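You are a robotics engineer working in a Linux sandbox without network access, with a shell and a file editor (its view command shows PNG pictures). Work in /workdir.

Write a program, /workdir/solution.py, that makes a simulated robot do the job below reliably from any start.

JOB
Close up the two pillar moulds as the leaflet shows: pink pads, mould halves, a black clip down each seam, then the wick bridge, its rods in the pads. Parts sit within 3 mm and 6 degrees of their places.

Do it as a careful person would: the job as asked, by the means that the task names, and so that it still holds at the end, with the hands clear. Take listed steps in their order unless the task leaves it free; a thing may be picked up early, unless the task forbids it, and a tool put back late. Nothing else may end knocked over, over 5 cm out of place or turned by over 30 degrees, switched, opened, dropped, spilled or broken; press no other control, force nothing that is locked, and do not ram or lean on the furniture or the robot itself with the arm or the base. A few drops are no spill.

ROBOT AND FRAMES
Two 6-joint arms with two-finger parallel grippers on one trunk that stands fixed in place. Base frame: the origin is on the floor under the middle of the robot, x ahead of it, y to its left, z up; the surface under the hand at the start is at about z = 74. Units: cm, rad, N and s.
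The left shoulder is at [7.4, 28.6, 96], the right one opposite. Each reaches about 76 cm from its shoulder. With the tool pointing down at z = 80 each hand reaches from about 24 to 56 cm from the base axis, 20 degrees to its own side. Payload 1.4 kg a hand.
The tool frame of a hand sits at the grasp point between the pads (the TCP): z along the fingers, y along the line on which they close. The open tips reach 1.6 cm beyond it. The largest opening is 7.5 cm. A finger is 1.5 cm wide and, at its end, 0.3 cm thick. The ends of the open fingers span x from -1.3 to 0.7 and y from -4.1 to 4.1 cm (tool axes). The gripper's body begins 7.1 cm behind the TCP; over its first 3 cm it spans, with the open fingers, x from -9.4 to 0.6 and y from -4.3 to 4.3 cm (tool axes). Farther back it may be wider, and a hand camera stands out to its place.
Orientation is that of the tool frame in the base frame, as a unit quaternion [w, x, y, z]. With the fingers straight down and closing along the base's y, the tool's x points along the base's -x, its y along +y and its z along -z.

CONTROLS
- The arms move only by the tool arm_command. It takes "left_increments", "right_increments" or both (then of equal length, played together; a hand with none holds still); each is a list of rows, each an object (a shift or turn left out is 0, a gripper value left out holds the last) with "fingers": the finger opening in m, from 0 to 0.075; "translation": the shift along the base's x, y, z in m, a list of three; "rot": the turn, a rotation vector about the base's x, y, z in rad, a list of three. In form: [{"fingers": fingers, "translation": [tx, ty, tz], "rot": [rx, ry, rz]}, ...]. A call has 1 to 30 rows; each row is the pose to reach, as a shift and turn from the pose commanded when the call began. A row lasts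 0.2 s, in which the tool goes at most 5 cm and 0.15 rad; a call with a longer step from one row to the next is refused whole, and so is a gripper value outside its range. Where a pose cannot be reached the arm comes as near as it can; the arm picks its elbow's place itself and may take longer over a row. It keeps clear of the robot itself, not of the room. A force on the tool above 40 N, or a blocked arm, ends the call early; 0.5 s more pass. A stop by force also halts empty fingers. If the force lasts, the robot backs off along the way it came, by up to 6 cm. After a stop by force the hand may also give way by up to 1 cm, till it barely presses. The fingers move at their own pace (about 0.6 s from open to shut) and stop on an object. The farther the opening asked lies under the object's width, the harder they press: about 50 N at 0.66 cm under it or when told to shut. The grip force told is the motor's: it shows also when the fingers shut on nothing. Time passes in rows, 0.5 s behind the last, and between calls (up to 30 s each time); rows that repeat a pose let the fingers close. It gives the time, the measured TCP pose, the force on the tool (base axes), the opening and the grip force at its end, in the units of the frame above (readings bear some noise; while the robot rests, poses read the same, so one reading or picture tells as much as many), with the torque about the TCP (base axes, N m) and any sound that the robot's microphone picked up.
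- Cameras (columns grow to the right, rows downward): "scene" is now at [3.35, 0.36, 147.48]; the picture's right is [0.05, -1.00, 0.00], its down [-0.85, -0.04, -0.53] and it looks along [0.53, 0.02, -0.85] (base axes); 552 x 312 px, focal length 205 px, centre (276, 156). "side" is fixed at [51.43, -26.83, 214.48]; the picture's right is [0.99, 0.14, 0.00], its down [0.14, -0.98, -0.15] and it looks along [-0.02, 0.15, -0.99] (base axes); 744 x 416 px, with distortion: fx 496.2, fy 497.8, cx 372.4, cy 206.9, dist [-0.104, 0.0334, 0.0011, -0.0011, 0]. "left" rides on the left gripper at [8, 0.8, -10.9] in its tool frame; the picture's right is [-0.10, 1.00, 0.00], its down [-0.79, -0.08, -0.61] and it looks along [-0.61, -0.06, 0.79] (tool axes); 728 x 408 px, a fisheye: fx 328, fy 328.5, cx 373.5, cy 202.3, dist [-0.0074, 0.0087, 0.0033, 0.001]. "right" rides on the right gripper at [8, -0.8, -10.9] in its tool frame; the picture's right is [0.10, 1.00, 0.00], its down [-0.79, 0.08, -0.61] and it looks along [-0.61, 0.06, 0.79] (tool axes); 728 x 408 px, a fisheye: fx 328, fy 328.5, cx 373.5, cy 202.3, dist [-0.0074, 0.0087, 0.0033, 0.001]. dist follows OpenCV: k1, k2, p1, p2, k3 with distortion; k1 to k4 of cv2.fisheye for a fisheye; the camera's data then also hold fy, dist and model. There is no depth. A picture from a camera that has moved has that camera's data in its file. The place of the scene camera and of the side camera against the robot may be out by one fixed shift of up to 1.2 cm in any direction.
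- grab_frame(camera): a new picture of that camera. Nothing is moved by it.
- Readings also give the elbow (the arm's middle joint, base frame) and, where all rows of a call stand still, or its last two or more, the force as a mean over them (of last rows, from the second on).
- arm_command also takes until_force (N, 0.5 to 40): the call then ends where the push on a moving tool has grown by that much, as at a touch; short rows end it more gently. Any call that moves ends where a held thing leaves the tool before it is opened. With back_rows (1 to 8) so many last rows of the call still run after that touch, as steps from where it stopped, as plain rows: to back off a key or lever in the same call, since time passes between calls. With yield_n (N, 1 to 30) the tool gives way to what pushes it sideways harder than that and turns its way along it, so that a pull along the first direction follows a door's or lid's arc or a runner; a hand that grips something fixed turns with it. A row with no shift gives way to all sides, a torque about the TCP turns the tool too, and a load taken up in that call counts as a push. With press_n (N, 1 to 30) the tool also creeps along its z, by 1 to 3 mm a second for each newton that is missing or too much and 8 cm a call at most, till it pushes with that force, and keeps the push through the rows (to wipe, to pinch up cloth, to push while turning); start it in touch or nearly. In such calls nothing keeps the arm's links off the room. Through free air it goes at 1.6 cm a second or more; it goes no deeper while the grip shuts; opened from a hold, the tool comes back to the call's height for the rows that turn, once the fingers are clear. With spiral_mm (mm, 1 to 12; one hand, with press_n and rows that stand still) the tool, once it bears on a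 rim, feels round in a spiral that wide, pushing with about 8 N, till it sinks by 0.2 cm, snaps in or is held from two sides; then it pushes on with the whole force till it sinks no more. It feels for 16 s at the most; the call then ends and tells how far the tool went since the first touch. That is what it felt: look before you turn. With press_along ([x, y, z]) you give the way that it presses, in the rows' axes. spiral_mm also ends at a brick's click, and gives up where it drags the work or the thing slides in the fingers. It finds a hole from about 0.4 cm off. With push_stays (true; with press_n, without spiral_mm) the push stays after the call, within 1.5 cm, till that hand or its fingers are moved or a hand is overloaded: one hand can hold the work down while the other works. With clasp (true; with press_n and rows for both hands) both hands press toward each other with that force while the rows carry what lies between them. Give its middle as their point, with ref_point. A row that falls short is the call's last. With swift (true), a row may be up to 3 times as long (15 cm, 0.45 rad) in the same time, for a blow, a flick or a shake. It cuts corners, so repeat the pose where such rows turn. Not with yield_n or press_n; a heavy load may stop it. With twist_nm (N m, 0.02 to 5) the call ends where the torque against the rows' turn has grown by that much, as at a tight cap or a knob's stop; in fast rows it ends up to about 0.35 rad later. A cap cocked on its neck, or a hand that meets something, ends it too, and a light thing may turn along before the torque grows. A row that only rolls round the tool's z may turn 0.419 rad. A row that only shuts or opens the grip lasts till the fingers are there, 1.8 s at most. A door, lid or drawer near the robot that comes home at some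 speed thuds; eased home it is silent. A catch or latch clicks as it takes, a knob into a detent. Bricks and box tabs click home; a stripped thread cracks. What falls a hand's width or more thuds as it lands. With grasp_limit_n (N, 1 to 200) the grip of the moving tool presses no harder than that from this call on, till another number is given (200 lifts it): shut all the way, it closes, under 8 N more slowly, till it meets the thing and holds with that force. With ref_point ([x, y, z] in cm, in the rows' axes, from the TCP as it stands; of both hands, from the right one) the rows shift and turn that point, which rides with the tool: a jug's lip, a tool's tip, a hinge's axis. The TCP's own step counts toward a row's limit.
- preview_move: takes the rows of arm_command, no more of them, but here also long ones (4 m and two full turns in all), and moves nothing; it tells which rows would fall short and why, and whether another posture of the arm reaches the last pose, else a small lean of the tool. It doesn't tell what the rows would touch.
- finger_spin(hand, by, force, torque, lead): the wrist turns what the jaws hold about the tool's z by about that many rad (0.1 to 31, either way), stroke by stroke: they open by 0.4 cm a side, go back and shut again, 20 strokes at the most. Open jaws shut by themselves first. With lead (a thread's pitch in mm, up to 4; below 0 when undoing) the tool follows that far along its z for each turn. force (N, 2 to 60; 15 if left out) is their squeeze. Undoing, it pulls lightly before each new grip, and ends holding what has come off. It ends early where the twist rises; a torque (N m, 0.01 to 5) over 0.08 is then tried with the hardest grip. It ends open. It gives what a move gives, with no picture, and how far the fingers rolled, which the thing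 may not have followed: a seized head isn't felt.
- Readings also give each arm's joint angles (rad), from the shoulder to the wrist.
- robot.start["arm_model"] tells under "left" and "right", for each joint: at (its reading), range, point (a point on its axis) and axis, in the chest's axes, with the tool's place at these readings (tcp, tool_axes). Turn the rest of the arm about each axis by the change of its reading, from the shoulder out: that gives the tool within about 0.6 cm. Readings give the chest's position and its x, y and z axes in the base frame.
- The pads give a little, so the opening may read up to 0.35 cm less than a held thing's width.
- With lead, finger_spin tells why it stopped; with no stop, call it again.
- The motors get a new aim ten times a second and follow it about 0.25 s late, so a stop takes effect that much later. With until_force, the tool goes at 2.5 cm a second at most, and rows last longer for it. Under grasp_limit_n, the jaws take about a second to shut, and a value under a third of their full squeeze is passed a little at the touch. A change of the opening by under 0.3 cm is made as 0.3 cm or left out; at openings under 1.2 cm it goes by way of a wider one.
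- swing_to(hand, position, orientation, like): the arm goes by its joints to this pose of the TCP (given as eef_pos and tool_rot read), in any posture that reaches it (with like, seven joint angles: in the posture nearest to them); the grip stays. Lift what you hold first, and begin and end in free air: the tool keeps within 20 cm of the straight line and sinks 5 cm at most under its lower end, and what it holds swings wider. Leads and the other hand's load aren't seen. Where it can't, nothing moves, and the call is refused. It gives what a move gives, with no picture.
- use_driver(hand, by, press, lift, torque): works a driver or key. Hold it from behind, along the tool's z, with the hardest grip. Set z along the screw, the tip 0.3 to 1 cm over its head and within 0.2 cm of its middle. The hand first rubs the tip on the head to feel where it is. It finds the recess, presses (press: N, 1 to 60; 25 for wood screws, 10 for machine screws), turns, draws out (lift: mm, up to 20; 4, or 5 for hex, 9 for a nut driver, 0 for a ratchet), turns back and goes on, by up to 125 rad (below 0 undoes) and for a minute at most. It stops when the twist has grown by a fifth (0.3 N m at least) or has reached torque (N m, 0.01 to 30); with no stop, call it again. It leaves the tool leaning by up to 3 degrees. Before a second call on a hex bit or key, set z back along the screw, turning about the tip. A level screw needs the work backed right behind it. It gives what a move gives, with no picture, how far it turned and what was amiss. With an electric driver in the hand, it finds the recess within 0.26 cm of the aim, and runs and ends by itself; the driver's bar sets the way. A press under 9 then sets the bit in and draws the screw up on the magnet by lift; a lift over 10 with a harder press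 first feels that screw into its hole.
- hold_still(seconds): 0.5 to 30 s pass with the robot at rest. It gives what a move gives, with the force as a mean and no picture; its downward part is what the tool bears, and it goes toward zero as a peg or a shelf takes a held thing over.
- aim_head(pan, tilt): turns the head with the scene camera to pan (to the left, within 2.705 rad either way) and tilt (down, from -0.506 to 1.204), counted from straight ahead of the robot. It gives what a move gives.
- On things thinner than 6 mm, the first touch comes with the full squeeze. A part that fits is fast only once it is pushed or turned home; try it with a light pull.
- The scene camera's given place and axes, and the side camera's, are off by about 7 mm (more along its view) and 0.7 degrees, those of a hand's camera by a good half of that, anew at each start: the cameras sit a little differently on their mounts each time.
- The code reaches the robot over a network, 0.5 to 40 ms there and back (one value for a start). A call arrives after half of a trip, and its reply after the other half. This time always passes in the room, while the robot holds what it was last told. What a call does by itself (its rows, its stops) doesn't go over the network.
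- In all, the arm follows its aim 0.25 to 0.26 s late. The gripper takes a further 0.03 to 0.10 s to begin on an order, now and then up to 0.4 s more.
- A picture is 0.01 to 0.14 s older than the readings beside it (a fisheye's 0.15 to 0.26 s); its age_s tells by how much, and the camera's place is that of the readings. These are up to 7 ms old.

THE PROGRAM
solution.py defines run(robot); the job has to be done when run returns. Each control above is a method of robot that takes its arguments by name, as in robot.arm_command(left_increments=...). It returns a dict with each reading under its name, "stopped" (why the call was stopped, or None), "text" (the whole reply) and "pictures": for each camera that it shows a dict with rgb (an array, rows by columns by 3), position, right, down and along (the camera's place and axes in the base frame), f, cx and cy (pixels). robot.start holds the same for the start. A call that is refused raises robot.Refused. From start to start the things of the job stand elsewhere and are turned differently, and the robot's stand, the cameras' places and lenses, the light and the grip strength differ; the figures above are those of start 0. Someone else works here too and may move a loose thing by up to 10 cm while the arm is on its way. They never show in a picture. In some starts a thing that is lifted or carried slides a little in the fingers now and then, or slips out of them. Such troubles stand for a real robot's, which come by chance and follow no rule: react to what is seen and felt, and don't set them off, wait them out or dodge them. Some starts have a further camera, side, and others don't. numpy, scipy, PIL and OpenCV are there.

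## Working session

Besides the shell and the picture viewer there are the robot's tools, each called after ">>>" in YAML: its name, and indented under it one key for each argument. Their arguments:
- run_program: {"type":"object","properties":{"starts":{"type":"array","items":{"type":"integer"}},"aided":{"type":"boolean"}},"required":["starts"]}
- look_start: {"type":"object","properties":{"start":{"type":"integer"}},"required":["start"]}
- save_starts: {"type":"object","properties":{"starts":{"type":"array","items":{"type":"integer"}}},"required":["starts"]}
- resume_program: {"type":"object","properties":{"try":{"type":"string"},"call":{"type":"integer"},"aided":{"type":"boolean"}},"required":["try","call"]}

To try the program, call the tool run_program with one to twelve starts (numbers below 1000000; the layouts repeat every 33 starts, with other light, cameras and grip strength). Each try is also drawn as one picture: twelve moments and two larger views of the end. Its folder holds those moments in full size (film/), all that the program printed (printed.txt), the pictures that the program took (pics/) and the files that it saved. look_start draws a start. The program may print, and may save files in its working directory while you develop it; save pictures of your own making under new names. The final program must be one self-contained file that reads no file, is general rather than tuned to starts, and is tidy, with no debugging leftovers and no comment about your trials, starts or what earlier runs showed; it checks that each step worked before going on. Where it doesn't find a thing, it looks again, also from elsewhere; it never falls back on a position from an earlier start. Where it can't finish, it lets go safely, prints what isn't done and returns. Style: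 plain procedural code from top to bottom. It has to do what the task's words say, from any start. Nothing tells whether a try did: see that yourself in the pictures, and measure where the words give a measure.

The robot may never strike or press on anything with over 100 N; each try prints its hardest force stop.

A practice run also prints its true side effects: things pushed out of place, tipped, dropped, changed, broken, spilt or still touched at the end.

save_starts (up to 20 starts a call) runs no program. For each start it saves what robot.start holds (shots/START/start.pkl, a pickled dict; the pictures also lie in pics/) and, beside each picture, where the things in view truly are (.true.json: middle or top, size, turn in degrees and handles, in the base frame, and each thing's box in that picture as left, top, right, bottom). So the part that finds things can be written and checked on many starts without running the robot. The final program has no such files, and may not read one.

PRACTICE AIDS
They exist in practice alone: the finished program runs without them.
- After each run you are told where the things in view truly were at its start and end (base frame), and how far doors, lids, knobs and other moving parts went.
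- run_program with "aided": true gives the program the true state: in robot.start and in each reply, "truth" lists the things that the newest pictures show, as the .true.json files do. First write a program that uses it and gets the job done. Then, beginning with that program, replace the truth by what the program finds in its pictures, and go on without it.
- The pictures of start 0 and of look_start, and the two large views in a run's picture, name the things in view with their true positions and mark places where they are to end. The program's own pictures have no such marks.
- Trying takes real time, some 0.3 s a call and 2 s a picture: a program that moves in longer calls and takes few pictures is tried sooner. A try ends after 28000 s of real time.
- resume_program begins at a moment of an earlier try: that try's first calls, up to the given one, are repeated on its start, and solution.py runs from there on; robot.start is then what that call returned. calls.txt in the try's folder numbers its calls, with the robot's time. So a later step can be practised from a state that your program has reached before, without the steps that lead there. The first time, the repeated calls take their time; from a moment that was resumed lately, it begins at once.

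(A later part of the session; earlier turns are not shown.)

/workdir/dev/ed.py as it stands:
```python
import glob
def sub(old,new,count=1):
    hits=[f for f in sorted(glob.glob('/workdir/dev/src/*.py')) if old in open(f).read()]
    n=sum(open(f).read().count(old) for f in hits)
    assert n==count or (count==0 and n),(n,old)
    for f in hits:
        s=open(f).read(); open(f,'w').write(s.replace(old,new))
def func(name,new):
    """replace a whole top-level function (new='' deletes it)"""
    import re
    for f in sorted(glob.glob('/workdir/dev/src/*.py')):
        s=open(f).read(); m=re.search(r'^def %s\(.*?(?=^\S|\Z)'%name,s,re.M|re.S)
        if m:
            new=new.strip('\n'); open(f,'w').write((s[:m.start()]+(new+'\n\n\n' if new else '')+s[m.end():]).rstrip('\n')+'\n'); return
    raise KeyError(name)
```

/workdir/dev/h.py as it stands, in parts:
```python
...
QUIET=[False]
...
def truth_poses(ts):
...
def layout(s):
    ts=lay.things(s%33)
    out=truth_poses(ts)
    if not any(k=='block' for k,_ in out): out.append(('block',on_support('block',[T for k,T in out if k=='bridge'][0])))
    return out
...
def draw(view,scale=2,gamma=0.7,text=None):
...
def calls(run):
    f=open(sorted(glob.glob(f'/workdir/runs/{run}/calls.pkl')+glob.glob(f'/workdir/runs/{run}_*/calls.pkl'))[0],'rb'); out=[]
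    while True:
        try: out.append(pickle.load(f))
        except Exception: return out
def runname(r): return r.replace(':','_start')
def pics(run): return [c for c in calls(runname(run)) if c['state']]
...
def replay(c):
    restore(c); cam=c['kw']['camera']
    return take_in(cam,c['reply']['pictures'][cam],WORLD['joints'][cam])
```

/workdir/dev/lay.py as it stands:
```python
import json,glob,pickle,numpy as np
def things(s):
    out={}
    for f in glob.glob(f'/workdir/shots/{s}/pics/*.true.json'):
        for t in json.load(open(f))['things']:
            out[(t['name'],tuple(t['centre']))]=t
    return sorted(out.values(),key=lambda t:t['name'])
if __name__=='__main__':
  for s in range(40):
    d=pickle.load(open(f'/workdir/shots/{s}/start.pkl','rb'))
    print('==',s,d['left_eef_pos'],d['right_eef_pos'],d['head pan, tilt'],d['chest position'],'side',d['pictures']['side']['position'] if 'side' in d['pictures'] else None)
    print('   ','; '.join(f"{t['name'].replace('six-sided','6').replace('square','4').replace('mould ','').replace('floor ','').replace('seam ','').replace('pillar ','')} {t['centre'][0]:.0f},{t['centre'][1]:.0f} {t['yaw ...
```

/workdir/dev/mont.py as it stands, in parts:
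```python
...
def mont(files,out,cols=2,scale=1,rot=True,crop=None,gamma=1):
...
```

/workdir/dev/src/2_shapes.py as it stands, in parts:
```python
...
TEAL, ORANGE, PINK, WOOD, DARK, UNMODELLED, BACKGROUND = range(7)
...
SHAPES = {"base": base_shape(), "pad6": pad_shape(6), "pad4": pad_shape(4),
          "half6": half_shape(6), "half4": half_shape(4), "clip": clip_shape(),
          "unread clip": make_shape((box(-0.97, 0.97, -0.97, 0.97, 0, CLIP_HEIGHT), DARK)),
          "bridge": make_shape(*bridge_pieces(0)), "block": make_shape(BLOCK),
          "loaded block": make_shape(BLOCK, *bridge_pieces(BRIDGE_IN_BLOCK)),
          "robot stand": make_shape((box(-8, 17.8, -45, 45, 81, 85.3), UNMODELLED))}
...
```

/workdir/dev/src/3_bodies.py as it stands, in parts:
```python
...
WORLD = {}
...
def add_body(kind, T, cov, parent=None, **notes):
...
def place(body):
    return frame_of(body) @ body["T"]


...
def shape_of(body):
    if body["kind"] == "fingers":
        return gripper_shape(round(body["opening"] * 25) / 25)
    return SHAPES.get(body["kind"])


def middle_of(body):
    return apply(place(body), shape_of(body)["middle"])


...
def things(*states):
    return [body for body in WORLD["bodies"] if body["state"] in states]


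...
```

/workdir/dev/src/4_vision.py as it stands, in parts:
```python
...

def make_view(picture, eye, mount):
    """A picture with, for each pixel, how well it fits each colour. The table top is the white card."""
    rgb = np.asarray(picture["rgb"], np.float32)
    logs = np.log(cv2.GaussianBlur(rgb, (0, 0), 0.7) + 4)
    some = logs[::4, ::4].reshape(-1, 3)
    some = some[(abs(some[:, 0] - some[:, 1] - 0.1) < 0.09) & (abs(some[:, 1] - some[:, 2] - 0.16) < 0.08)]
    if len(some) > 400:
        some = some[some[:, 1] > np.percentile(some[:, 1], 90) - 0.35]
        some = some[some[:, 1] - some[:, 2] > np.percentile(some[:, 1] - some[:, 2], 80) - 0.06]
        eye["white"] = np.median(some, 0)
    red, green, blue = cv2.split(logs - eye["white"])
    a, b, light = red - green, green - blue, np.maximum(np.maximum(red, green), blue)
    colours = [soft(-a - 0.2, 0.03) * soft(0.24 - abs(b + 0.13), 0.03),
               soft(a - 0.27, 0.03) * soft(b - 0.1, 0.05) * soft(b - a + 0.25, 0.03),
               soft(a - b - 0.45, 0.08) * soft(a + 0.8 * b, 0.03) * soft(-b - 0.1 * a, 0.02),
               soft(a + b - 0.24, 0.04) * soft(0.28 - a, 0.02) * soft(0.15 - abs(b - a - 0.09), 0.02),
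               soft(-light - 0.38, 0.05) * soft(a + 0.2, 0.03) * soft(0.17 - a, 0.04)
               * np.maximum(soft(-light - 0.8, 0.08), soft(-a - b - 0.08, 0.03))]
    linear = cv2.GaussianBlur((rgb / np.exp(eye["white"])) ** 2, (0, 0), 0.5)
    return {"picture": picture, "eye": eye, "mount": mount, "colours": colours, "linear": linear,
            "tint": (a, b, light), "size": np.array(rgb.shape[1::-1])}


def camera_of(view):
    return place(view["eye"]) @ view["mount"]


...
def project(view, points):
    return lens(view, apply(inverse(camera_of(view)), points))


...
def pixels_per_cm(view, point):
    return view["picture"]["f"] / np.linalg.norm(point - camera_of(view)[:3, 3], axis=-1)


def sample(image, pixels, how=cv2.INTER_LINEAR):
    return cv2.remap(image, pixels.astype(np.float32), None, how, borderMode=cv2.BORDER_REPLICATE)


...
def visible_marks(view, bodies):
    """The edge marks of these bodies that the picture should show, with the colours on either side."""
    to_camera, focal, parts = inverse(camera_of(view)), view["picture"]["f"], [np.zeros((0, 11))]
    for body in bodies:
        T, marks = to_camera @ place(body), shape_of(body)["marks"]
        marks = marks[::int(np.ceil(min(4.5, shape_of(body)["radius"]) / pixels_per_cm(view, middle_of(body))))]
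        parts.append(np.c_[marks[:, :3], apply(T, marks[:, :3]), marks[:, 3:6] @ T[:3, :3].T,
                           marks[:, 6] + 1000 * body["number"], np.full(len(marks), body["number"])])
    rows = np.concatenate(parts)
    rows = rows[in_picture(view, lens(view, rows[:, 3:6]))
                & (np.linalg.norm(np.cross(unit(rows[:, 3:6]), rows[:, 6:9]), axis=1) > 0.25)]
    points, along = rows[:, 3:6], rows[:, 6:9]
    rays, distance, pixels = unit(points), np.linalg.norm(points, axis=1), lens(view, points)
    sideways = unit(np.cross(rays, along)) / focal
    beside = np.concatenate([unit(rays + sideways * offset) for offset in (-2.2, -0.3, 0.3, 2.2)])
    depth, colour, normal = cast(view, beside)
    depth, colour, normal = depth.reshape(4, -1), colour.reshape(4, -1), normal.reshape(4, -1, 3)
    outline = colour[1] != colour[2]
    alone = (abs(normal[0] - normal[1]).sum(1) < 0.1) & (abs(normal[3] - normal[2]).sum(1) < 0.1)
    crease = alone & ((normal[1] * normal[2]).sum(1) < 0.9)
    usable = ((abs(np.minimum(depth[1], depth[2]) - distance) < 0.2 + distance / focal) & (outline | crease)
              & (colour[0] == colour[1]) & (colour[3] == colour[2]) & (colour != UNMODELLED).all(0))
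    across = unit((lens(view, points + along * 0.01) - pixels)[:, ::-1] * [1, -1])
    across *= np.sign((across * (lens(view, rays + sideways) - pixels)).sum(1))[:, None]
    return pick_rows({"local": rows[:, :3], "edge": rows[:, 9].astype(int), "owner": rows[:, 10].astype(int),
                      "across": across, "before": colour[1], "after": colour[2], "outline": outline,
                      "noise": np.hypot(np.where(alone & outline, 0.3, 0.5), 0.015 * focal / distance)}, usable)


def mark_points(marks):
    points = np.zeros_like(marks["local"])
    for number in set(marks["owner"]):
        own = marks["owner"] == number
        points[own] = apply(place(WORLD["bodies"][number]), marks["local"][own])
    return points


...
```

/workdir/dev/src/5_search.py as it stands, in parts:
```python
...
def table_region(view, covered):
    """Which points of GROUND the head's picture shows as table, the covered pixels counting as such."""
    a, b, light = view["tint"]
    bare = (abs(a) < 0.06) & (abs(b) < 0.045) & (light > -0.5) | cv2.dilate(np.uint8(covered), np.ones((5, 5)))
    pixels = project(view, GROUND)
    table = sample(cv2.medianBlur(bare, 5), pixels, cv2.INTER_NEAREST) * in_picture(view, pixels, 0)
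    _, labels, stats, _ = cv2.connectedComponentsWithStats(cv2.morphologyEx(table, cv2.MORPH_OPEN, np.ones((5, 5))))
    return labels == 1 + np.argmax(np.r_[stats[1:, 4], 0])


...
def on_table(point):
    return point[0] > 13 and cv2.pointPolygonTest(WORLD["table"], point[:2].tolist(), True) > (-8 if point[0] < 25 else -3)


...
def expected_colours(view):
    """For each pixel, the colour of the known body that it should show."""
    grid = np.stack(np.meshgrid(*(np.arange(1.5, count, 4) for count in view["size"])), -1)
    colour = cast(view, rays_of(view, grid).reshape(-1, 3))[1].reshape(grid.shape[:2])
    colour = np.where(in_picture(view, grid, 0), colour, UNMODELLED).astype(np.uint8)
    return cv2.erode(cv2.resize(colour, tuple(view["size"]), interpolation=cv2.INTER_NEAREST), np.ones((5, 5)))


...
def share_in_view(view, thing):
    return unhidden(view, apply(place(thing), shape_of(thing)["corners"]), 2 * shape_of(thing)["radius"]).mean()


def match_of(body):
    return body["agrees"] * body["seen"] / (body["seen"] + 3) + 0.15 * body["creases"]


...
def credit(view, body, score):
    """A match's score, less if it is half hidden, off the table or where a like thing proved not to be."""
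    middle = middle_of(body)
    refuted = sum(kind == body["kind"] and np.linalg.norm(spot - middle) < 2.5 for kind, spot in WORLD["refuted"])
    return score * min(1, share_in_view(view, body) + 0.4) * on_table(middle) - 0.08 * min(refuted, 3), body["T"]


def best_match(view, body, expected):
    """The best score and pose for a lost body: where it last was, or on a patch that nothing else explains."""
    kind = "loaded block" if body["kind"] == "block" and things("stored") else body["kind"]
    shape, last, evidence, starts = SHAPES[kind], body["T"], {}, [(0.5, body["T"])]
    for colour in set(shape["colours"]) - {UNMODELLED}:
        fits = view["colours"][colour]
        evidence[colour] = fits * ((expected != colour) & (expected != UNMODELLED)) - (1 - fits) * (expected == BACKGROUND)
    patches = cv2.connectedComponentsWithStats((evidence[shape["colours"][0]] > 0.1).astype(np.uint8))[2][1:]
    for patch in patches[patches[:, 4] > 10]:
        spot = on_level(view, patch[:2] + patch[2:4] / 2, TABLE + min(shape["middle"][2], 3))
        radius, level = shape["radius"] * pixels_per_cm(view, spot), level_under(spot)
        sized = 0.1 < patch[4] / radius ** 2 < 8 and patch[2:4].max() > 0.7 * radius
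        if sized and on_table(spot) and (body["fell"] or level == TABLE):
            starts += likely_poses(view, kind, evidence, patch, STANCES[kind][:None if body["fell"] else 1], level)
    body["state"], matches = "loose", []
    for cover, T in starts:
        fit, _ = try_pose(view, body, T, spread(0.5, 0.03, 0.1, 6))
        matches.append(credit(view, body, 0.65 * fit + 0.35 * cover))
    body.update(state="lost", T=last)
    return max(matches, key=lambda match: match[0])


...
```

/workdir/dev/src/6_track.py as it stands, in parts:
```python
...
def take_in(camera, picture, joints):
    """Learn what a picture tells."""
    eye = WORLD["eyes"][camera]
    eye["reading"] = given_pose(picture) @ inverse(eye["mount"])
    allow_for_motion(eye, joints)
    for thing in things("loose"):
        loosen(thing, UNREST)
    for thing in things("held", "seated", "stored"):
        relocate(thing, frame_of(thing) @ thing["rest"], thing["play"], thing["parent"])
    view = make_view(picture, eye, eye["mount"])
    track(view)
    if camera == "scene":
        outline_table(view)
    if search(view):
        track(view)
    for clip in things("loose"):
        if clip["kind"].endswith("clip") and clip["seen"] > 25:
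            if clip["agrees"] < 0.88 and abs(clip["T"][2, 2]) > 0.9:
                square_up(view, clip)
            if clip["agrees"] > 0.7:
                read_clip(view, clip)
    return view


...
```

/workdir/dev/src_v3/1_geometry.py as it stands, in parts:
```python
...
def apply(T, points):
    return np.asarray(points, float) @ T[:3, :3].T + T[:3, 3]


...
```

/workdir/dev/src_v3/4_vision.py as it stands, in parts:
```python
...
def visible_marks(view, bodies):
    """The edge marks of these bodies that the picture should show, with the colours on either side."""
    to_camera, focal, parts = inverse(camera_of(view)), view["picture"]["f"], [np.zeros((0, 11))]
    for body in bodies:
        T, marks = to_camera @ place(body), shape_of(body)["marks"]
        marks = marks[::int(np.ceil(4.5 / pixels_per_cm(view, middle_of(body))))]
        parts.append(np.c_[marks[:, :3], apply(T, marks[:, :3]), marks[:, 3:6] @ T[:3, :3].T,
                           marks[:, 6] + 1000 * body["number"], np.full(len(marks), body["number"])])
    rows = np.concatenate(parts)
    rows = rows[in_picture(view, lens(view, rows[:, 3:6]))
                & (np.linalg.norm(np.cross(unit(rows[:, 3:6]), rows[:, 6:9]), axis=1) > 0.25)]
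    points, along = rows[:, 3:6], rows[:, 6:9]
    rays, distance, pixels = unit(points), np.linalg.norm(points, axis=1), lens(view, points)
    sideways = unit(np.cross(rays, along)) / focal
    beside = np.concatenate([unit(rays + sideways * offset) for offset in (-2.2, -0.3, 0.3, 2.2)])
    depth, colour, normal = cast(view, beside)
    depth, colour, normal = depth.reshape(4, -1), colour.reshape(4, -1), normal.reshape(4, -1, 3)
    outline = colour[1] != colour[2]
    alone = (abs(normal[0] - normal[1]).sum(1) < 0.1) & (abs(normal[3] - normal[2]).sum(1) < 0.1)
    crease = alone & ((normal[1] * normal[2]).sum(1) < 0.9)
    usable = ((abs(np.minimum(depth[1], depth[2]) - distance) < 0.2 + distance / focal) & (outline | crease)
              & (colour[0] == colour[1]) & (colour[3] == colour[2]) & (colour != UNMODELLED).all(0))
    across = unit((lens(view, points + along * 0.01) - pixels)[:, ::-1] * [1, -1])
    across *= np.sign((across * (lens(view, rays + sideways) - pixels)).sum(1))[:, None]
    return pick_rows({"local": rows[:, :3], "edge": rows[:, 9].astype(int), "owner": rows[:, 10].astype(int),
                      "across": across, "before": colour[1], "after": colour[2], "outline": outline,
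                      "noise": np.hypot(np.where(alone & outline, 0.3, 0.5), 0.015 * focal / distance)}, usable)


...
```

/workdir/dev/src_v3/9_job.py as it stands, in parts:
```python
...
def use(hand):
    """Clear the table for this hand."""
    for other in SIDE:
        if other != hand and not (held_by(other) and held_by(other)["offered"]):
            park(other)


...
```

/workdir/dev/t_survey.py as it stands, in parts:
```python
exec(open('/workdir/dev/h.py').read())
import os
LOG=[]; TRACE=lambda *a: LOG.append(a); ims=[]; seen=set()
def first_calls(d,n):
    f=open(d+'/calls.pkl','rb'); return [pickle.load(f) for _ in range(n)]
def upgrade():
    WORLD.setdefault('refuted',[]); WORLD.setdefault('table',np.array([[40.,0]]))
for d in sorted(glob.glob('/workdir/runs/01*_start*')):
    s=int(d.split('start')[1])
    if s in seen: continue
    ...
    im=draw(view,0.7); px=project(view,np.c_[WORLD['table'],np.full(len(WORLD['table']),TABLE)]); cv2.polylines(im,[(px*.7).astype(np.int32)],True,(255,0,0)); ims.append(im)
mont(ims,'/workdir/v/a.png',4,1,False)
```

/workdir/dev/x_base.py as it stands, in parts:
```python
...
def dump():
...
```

View /workdir/start0/pics/000_scene.png

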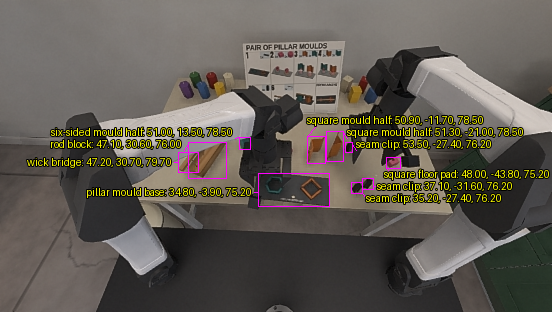

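```bash
cd /workdir/dev; export OMP_NUM_THREADS=1; python - <<'E'
from ed import *
sub('''marks = marks[::int(np.ceil(min(4.5, shape_of(body)["radius"]) / pixels_per_cm(view, middle_of(body))))]''','''marks = marks[::int(np.ceil(4.5 / pixels_per_cm(view, middle_of(body))))]''')
E
python t_survey.py
```

```text
0 2.9 205 [0.72, 0.91, 0.87, 0.86, 0.92, 0.74, 0.79, 0.71, 0.72, 0.74, 0.64, 0.63] lost [] wrong []
11 1.5 258 [0.82, 1.13, 0.92, 0.9, 0.84, 0.0, 0.99, 0.83, 0.75, 0.66, 0.63, 0.49] lost ['half6', 'unread clip'] wrong []
12 1.6 194 [0.69, 0.93, 0.88, 0.85, 0.93, 0.71, 0.88, 0.71, 0.58, 0.54, 0.52, 0.0] lost ['unread clip'] wrong []
19 2.3 228 [0.68, 0.94, 0.87, 0.87, 0.97, 0.96, 0.82, 0.68, 0.67, 0.62, 0.62, 0.56] lost [] wrong []
2 1.5 234 [0.63, 0.96, 0.89, 0.89, 0.95, 0.92, 0.69, 0.63, 0.62, 0.6, 0.59, 0.28] lost ['unread clip'] wrong []
27 1.3 189 [0.64, 0.9, 0.85, 0.8, 0.95, 0.69, 0.8, 0.77, 0.24] lost ['unread clip', 'unread clip', 'unread clip', 'unread clip'] wrong []
3 2.4 198 [0.61, 0.95, 0.88, 0.86, 0.93, 0.7, 0.9, 0.81, 0.67, 0.67, 0.59, 0.55] lost [] wrong [('unread clip', np.float64(22.9))]
31 2.5 202 [0.66, 0.93, 0.88, 0.83, 0.94, 0.92, 0.87, 0.87, 0.74, 0.57, 0.55, 0.54] lost [] wrong [('unread clip', np.float64(12.9))]
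32 2.4 199 [0.66, 0.89, 0.85, 0.81, 0.93, 0.73, 0.77, 0.72, 0.65, 0.58, 0.54, 0.4] lost ['unread clip'] wrong []
5 2.2 232 [0.74, 0.92, 0.89, 0.87, 0.98, 0.92, 0.98, 0.86, 0.81, 0.73, 0.71, 0.67] lost [] wrong []
8 2.0 206 [0.75, 0.94, 0.88, 0.77, 0.95, 0.86, 0.9, 0.76, 0.54, 0.53, 0.48] lost ['unread clip', 'unread clip'] wrong []
9 2.0 222 [0.74, 0.95, 0.89, 0.89, 1.01, 0.96, 0.78, 0.71, 0.75, 0.73, 0.73, 0.59] lost [] wrong []
1 2.4 257 [0.76, 1.09, 0.94, 0.9, 1.0, 0.97, 0.97, 0.83, 0.88, 0.86, 0.86, 0.85] lost [] wrong []
10 1.7 248 [0.67, 1.09, 0.88, 0.84, 0.89, 0.77, 0.79, 0.6, 0.68, 0.59, 0.59, 0.55] lost [] wrong []
25 1.3 198 [0.64, 1.15, 0.86, 0.85, 0.95, 0.85, 0.93, 0.91, 0.49] lost ['unread clip', 'unread clip', 'unread clip', 'unread clip'] wrong []
4 1.6 201 [0.65, 1.07, 0.87, 0.86, 0.93, 0.83, 0.81, 0.78, 0.49] lost ['unread clip', 'unread clip', 'unread clip', 'unread clip'] wrong []
6 2.1 197 [0.61, 1.06, 0.86, 0.78, 0.79, 0.79, 0.88, 0.74, 0.7, 0.67, 0.6, 0.49] lost ['unread clip'] wrong []
7 2.3 236 [0.73, 0.97, 0.89, 0.85, 0.97, 0.97, 0.96, 0.85, 0.8, 0.79, 0.78, 0.78] lost [] wrong []
```

```bash
cd /workdir/dev; export OMP_NUM_THREADS=1; cat > t_sv2.py <<'E'
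exec(open('/workdir/dev/h.py').read())
ims=[]
for r in sys.argv[1:]:
    f=open('/workdir/runs/'+runname(r)+'/calls.pkl','rb'); c=[c for c in [pickle.load(f) for _ in range(6)] if c['state']][0]
    QUIET[0]=True; view=replay(c); s=int(r.split(':')[1]); tr=layout(s)
    im=draw(view,4)
    for k,T in tr:
        if k=='clip':
            p=project(view,apply(T,[0,0,2.2]))*4+2; cv2.circle(im,tuple(p.astype(int)),30,(255,0,0),1)
    print(r,[(b['kind'],place(b)[:2,3].round()) for b in things('loose') if 'clip' in b['kind']],[T[:2,3].round() for k,T in tr if k=='clip'])
    ims.append(im[380:900,550:1650])
mont(ims,'/workdir/v/a.png',1,1,False)
E
python t_sv2.py 010:3 010:31 010:27
```

```text
010:3 [('unread clip', array([ 48., -71.])), ('unread clip', array([ 48., -38.])), ('unread clip', array([ 38., -41.])), ('unread clip', array([ 37., -12.]))] [array([ 37., -13.]), array([ 48., -40.]), array([ 37., -42.]), array([ 39., -50.])]
010:31 [('unread clip', array([ 46., -14.])), ('unread clip', array([ 30., -45.])), ('unread clip', array([ 48., -54.])), ('unread clip', array([ 36., -56.]))] [array([ 40., -23.]), array([ 37., -56.]), array([ 46., -13.]), array([ 48., -53.])]
010:27 [] [array([ 38., -33.]), array([ 48., -18.]), array([ 32., -27.]), array([ 58., -26.])]
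```

View /workdir/v/a.png

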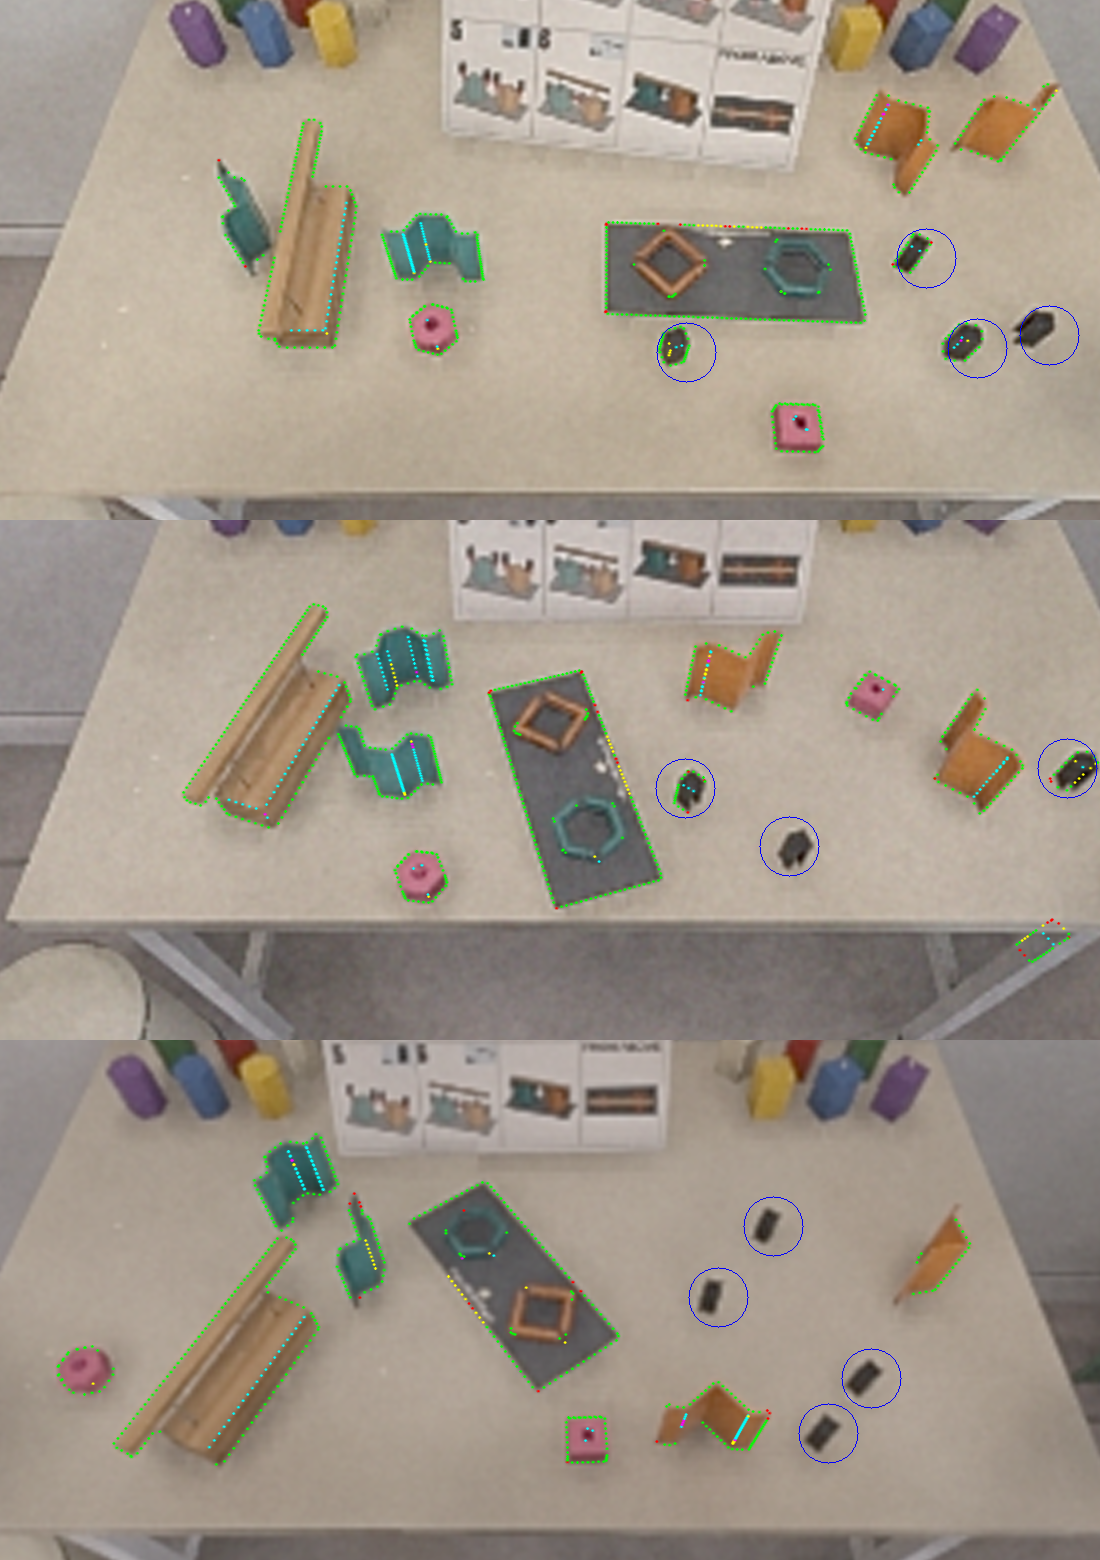

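```bash
cd /workdir/dev; export OMP_NUM_THREADS=1; cat > t_sv3.py <<'E'
exec(open('/workdir/dev/h.py').read())
import re
src=open('/workdir/dev/src/5_search.py').read()
src=src.replace("        matches.append(credit(","        'clip' in kind and OUT.append((T[:2,3].round().tolist(),round(float(cover),2),round(float(fit),2),body['seen'],round(share_in_view(view,body),2),round(cv2.pointPolygonTest(WORLD['table'],T[:2,3].tolist(),True),1)))\n        matches.append(credit(")
src=src.replace("        sized =","        'clip' in kind and on_table(spot) and PP.append((spot[:2].round().tolist(),int(patch[4]),round(float(radius),1)))\n        sized =")
exec(src)
for r in sys.argv[1:]:
    OUT=[];PP=[]
    f=open('/workdir/runs/'+runname(r)+'/calls.pkl','rb'); c=[c for c in [pickle.load(f) for _ in range(6)] if c['state']][0]
    QUIET[0]=True; view=replay(c); s=int(r.split(':')[1]); tr=layout(s)
    print(r,[T[:2,3].round().tolist() for k,T in tr if k=='clip']); 
    for o in sorted(set(map(str,OUT))): print('  ',o.replace('np.float64',''))
    print(sorted(set(map(str,PP))))
E
python t_sv3.py 010:3 010:31 010:27 011:25
```

```text
010:3 [[37.0, -13.0], [48.0, -40.0], [37.0, -42.0], [39.0, -50.0]]
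   ([0.0, 0.0], 0.5, 0.0, 0, (0.0), -20.6)
   ([21.0, -30.0], 0.28, 0.37, 16, (0.75), 0.3)
   ([21.0, -32.0], 0.27, 0.38, 17, (0.75), 0.4)
   ([21.0, -33.0], 0.26, 0.4, 20, (0.88), 0.7)
   ([21.0, 22.0], 0.21, 0.21, 17, (0.88), -0.1)
   ([21.0, 22.0], 0.21, 0.27, 19, (0.88), -0.2)
   ([21.0, 22.0], 0.21, 0.33, 18, (0.88), -0.2)
   ([38.0, -12.0], 0.57, 0.72, 29, (1.0), 17.7)
   ([38.0, -40.0], 0.3, 0.86, 18, (1.0), 17.7)
   ([38.0, -40.0], 0.48, 0.74, 17, (1.0), 17.6)
   ([39.0, -48.0], 0.46, 0.58, 21, (1.0), 19.2)
   ([47.0, -69.0], 0.72, 0.4, 18, (1.0), 9.3)
   ([47.0, -69.0], 0.72, 0.45, 20, (1.0), 9.3)
   ([48.0, -38.0], 0.16, 0.83, 21, (1.0), 28.0)
   ([51.0, 32.0], 0.21, 0.17, 3, (0.88), 23.2)
['([21.0, -15.0], 34, 6.9)', '([21.0, -24.0], 81, 6.7)', '([21.0, -30.0], 40, 6.5)', '([21.0, -35.0], 30, 6.3)', '([21.0, -6.0], 52, 7.0)', '([21.0, 22.0], 120, 6.7)', '([24.0, -76.0], 19, 4.8)', '([28.0, -73.0], 305, 4.9)', '([31.0, -79.0], 11228, 4.7)', '([37.0, -12.0], 30, 6.4)', '([37.0, -40.0], 45, 5.8)', '([39.0, -48.0], 51, 5.5)', '([45.0, -23.0], 34, 6.0)', '([45.0, -74.0], 135, 4.7)', '([46.0, -26.0], 35, 5.9)', '([46.0, 13.0], 36, 6.1)', '([47.0, -10.0], 73, 6.1)', '([47.0, -12.0], 37, 6.1)', '([48.0, -28.0], 30, 5.8)', '([48.0, -38.0], 29, 5.6)', '([50.0, -15.0], 14, 6.0)', '([50.0, 32.0], 34, 5.6)', '([66.0, -22.0], 22, 5.3)', '([69.0, -11.0], 18, 5.3)', '([70.0, -23.0], 22, 5.1)', '([80.0, -47.0], 59, 4.5)', '([80.0, 34.0], 13, 4.7)', '([94.0, 10.0], 47, 4.5)']
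010:31 [[40.0, -23.0], [37.0, -56.0], [46.0, -13.0], [48.0, -53.0]]
   ([0.0, 0.0], 0.5, 0.0, 0, (0.0), -27.2)
   ([23.0, -61.0], 0.18, 0.1, 18, (1.0), 2.0)
   ([23.0, -61.0], 0.21, 0.17, 20, (1.0), 2.0)
   ([28.0, -35.0], 0.29, 0.29, 28, (1.0), 4.9)
   ([29.0, -43.0], 0.28, 0.69, 30, (1.0), 6.3)
   ([29.0, 14.0], 0.18, 0.1, 28, (1.0), -0.1)
   ([29.0, 30.0], 0.25, 0.64, 32, (1.0), -1.5)
   ([35.0, -68.0], 0.38, 0.5, 12, (0.62), 12.1)
   ([36.0, -56.0], 0.68, 0.77, 16, (1.0), 15.0)
   ([39.0, -24.0], 0.35, 0.62, 30, (1.0), 14.5)
   ([46.0, -14.0], 0.34, 0.65, 30, (1.0), 20.2)
   ([48.0, -54.0], 0.49, 0.61, 20, (1.0), 25.8)
   ([52.0, 22.0], 0.17, 0.0, 0, (0.62), 22.6)
   ([52.0, 22.0], 0.18, 0.0, 1, (0.88), 22.3)
['([101.0, -28.0], 11, 4.2)', '([101.0, 9.0], 49, 4.3)', '([14.0, -57.0], 37, 5.7)', '([21.0, -59.0], 16, 5.6)', '([22.0, -43.0], 12, 6.1)', '([22.0, -76.0], 371, 5.0)', '([23.0, -45.0], 14, 6.1)', '([24.0, -19.0], 13, 6.8)', '([25.0, -31.0], 700, 6.5)', '([25.0, -34.0], 789, 6.4)', '([25.0, -42.0], 205, 6.1)', '([25.0, -42.0], 206, 6.1)', '([26.0, -52.0], 32, 5.8)', '([27.0, -7.0], 1018, 7.0)', '([29.0, 15.0], 24, 6.8)', '([29.0, 32.0], 110, 6.4)', '([35.0, -69.0], 11, 5.0)', '([36.0, -57.0], 69, 5.4)', '([38.0, -2.0], 20, 6.6)', '([39.0, -24.0], 36, 6.3)', '([41.0, -0.0], 18, 6.5)', '([41.0, -3.0], 41, 6.5)', '([44.0, -5.0], 34, 6.4)', '([46.0, -14.0], 32, 6.2)', '([46.0, 14.0], 13, 6.2)', '([48.0, -54.0], 50, 5.2)', '([51.0, 1.0], 17, 6.1)', '([52.0, 22.0], 16, 5.9)', '([55.0, 0.0], 40, 6.0)', '([56.0, -0.0], 81, 5.9)', '([59.0, 16.0], 44, 5.7)', '([76.0, -24.0], 18, 5.0)', '([79.0, -13.0], 35, 5.0)', '([79.0, -24.0], 12, 4.9)', '([89.0, 33.0], 24, 4.5)', '([90.0, -48.0], 36, 4.3)']
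010:27 [[38.0, -33.0], [48.0, -18.0], [32.0, -27.0], [58.0, -26.0]]
   ([0.0, 0.0], 0.5, 0.0, 0, (0.0), -21.4)
   ([59.0, 24.0], 0.25, 0.0, 0, (0.75), 38.4)
   ([61.0, 32.0], 0.16, 0.29, 10, (1.0), 32.7)
['([100.0, 29.0], 34, 4.0)', '([21.0, -10.0], 13, 6.6)', '([21.0, -3.0], 27, 6.7)', '([21.0, 25.0], 22, 6.3)', '([31.0, -27.0], 26, 6.0)', '([38.0, -32.0], 27, 5.7)', '([44.0, 5.0], 23, 6.0)', '([46.0, 1.0], 21, 5.9)', '([47.0, -17.0], 21, 5.7)', '([49.0, 2.0], 29, 5.8)', '([50.0, 21.0], 23, 5.6)', '([55.0, 7.0], 28, 5.6)', '([56.0, 9.0], 27, 5.5)', '([57.0, -25.0], 20, 5.3)', '([58.0, 10.0], 70, 5.4)', '([59.0, 23.0], 16, 5.3)', '([61.0, 30.0], 34, 5.1)', '([77.0, 2.0], 11, 4.8)', '([79.0, -36.0], 28, 4.4)', '([79.0, 44.0], 22, 4.3)']
011:25 [[44.0, -18.0], [48.0, -4.0], [68.0, -2.0], [46.0, 2.0]]
   ([0.0, 0.0], 0.5, 0.0, 0, (0.0), -26.5)
   ([27.0, 39.0], 0.2, 0.25, 24, (1.0), 6.0)
   ([30.0, -28.0], 0.17, 0.65, 30, (1.0), -1.1)
   ([49.0, -4.0], 0.31, 0.58, 30, (1.0), 21.6)
   ([53.0, 26.0], 0.32, 0.36, 3, (0.88), 29.9)
['([25.0, 37.0], 328, 6.2)', '([26.0, 48.0], 14, 5.8)', '([28.0, 45.0], 94, 5.8)', '([30.0, -29.0], 54, 6.3)', '([42.0, 23.0], 44, 6.1)', '([45.0, -19.0], 24, 6.0)', '([47.0, 2.0], 22, 6.1)', '([49.0, -4.0], 30, 6.0)', '([51.0, 25.0], 21, 5.7)', '([51.0, 42.0], 12, 5.4)', '([53.0, 37.0], 16, 5.4)', '([57.0, 11.0], 89, 5.7)', '([58.0, 10.0], 38, 5.7)', '([58.0, 25.0], 35, 5.5)', '([58.0, 27.0], 18, 5.5)', '([60.0, 23.0], 53, 5.5)', '([60.0, 8.0], 14, 5.6)', '([85.0, 4.0], 14, 4.7)', '([86.0, 15.0], 24, 4.6)', '([88.0, 5.0], 20, 4.6)', '([92.0, 57.0], 25, 4.0)', '([93.0, -34.0], 18, 4.3)', '([94.0, -28.0], 39, 4.3)']
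```

```bash
cd /workdir/dev; export OMP_NUM_THREADS=1; python - <<'E'
from ed import *
sub('''    return {"picture": picture, "eye": eye, "mount": mount, "colours": colours, "linear": linear,
            "tint": (a, b, light), "size": np.array(rgb.shape[1::-1])}''','''    bare = np.uint8((abs(a) < 0.06) & (abs(b) < 0.045) & (light > -0.5))
    return {"picture": picture, "eye": eye, "colours": colours, "linear": linear, "bare": bare,
            "tint": (a, b, light), "size": np.array(rgb.shape[1::-1])}''')
sub('def make_view(picture, eye, mount):','def make_view(picture, eye):')
sub('make_view(picture, eye, eye["mount"])','make_view(picture, eye)')
sub('place(view["eye"]) @ view["mount"]','place(view["eye"]) @ view["eye"]["mount"]')
sub('''    a, b, light = view["tint"]
    bare = (abs(a) < 0.06) & (abs(b) < 0.045) & (light > -0.5) | cv2.dilate''','''    bare = view["bare"] | cv2.dilate''')
sub('''def match_of(body):''','''def share_on_table(view, body):
    """How much of a body's outline that should stand against the table does so."""
    marks = visible_marks(view, [body])
    outward = 1.0 * (marks["after"] == BACKGROUND) - (marks["before"] == BACKGROUND)
    pixels = project(view, mark_points(marks)) + 3.5 * outward[:, None] * marks["across"]
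    return sample(view["bare"], pixels[None, outward != 0]).mean() if abs(outward).sum() > 5 else 1.0


def match_of(body):''')
sub('- (1 - fits) * (expected == BACKGROUND)','- 0.6 * (1 - fits) * (expected == BACKGROUND)')
E
cat > t_ph.py <<'E'
"""for sampled pictures: score of true things (made lost) and best phantoms -> ph{i}.pkl"""
exec(open('/workdir/dev/h.py').read())
src=open('/workdir/dev/src/5_search.py').read()
src=src.replace("        matches.append(credit(","        OUT.append(dict(mid=middle_of(body),up=body['T'][2,2],cover=float(cover),fit=float(fit),seen=body['seen'],share=share_in_view(view,body),back=share_on_table(view,body),ppc=pixels_per_cm(view,middle_of(body)),score=credit(view, body, 0.65 * fit + 0.35 * cover)[0]))\n        matches.append(credit(")
exec(src); QUIET[0]=True
part=int(sys.argv[1]); RES=[]; rng=np.random.default_rng(part)
runs=[f'010:{s}' for s in (0,2,3,5,8,9,19,27,31,32)]+[f'011:{s}' for s in (6,7,25,3)]
for r in runs[part::2]:
    P=pics(r); idx=[i for i,c in enumerate(P[:6]) if c['kw']['camera']=='scene']+list(rng.integers(6,min(len(P),110),int(sys.argv[2])))
    for i in idx:
        view=replay(P[i]); tr=truth_poses(P[i]['reply'].get('truth',[])); st=pickle.dumps((WORLD,view['eye']))
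        for kind in ('base','pad6','half6','half4','unread clip'):
          for fell in ((False,True) if kind!='base' else (False,)):
            W,e=pickle.loads(st); WORLD.clear(); WORLD.update(W); view['eye']=e
            if kind!='base' or not things('seated'):
                for b in things('loose'):
                    if b['kind'].split()[-1]==kind.split()[-1]: b['state']='lost'
            b=add_body(kind,np.eye(4),np.eye(6),state='lost',fell=fell); OUT=[]
            best_match(view,b,expected_colours(view))
            for o in OUT[1:]:
                k=kind.split()[-1]; o.update(run=r,i=i,cam=P[i]['kw']['camera'],kind=k,fell=fell,err=min([99]+[np.linalg.norm(apply(T,SHAPES[k]['middle'])-o['mid']) for kk,T in tr if kk==k])); RES.append(o)
    print(r,len(RES),flush=True)
pickle.dump(RES,open(f'/workdir/dev/ph{part}.pkl','wb'))
E
time (python t_ph.py 0 12 > /tmp/p0 2>&1 & python t_ph.py 1 12 >/tmp/p1 2>&1; wait); tail -n 3 /tmp/p0 /tmp/p1
```

```text
==> /tmp/p0 <==
  File "<string>", line 154, in <genexpr>
  File "<string>", line 138, in best_match
NameError: name 'OUT' is not defined

==> /tmp/p1 <==
  File "<string>", line 154, in <genexpr>
  File "<string>", line 138, in best_match
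NameError: name 'OUT' is not defined
real	0m1.263s
user	0m1.431s
sys	0m0.550s
```

```bash
cd /workdir/dev; export OMP_NUM_THREADS=1; sed -i 's/^part=int/OUT=[]; part=int/' t_ph.py
time (python t_ph.py 0 12 > /tmp/p0 2>&1 & python t_ph.py 1 12 >/tmp/p1 2>&1; wait); tail -n 3 /tmp/p0 /tmp/p1
```

```text
==> /tmp/p0 <==
010:31 3412
011:6 4032
011:25 4937

==> /tmp/p1 <==
010:32 4256
011:7 4969
011:3 5532
real	3m57.827s
user	7m41.333s
sys	0m2.367s
```

```bash
cd /workdir/dev; cat > t_ph2.py <<'E'
import pickle,numpy as np,sys
import matplotlib; matplotlib.use('Agg'); import matplotlib.pyplot as plt
R=sum((pickle.load(open(f'/workdir/dev/ph{i}.pkl','rb')) for i in (0,1)),[])
best={}
for o in R:
    k=(o['run'],o['i'],o['kind'],o['fell']); L=best.setdefault(k,[])
    L.append(o)
K=[]
for L in best.values():
    L.sort(key=lambda o:-o['score']); keep=[]
    for o in L:
        if all(np.linalg.norm(o['mid']-p['mid'])>(10 if o['kind']=='base' else 6 if 'half' in o['kind'] else 3.5) for p in keep): keep.append(o)
    K+=keep
fig,ax=plt.subplots(2,4,figsize=(15,7.5))
for i,cam in enumerate((True,False)):
  for j,kind in enumerate(('base','pad','half','clip')):
    for o in K:
        if (o['cam']=='scene')==cam and o['kind'].startswith(kind):
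            good=o['err']<2.5 and o['up']>.9
            ax[i,j].plot(o['score'],o['back'],'.' if not o['fell'] else 'x',color='g' if good else 'b' if o['err']<2.5 else 'r',ms=5)
            if not good and o['score']>.55 and o['back']>.5 and (o['err']>2.5 or not cam) and kind!='pad': print(o['run'],o['i'],o['cam'],o['kind'],o['fell'],o['mid'].round(),*[f"{k}={o[k]:.2f}" for k in('up','err','cover','fit','seen','share','back','ppc','score')])
    ax[i,j].set_title(kind); ax[i,j].set_xlim(0,1.1); ax[i,j].grid()
plt.tight_layout(); plt.savefig('/workdir/v/a.png',dpi=90)
E
python t_ph2.py | head -50
```

```text
Traceback (most recent call last):
  File "/workdir/dev/t_ph2.py", line 2, in <module>
    import matplotlib; matplotlib.use('Agg'); import matplotlib.pyplot as plt
    ^^^^^^^^^^^^^^^^^
ModuleNotFoundError: No module named 'matplotlib'
```

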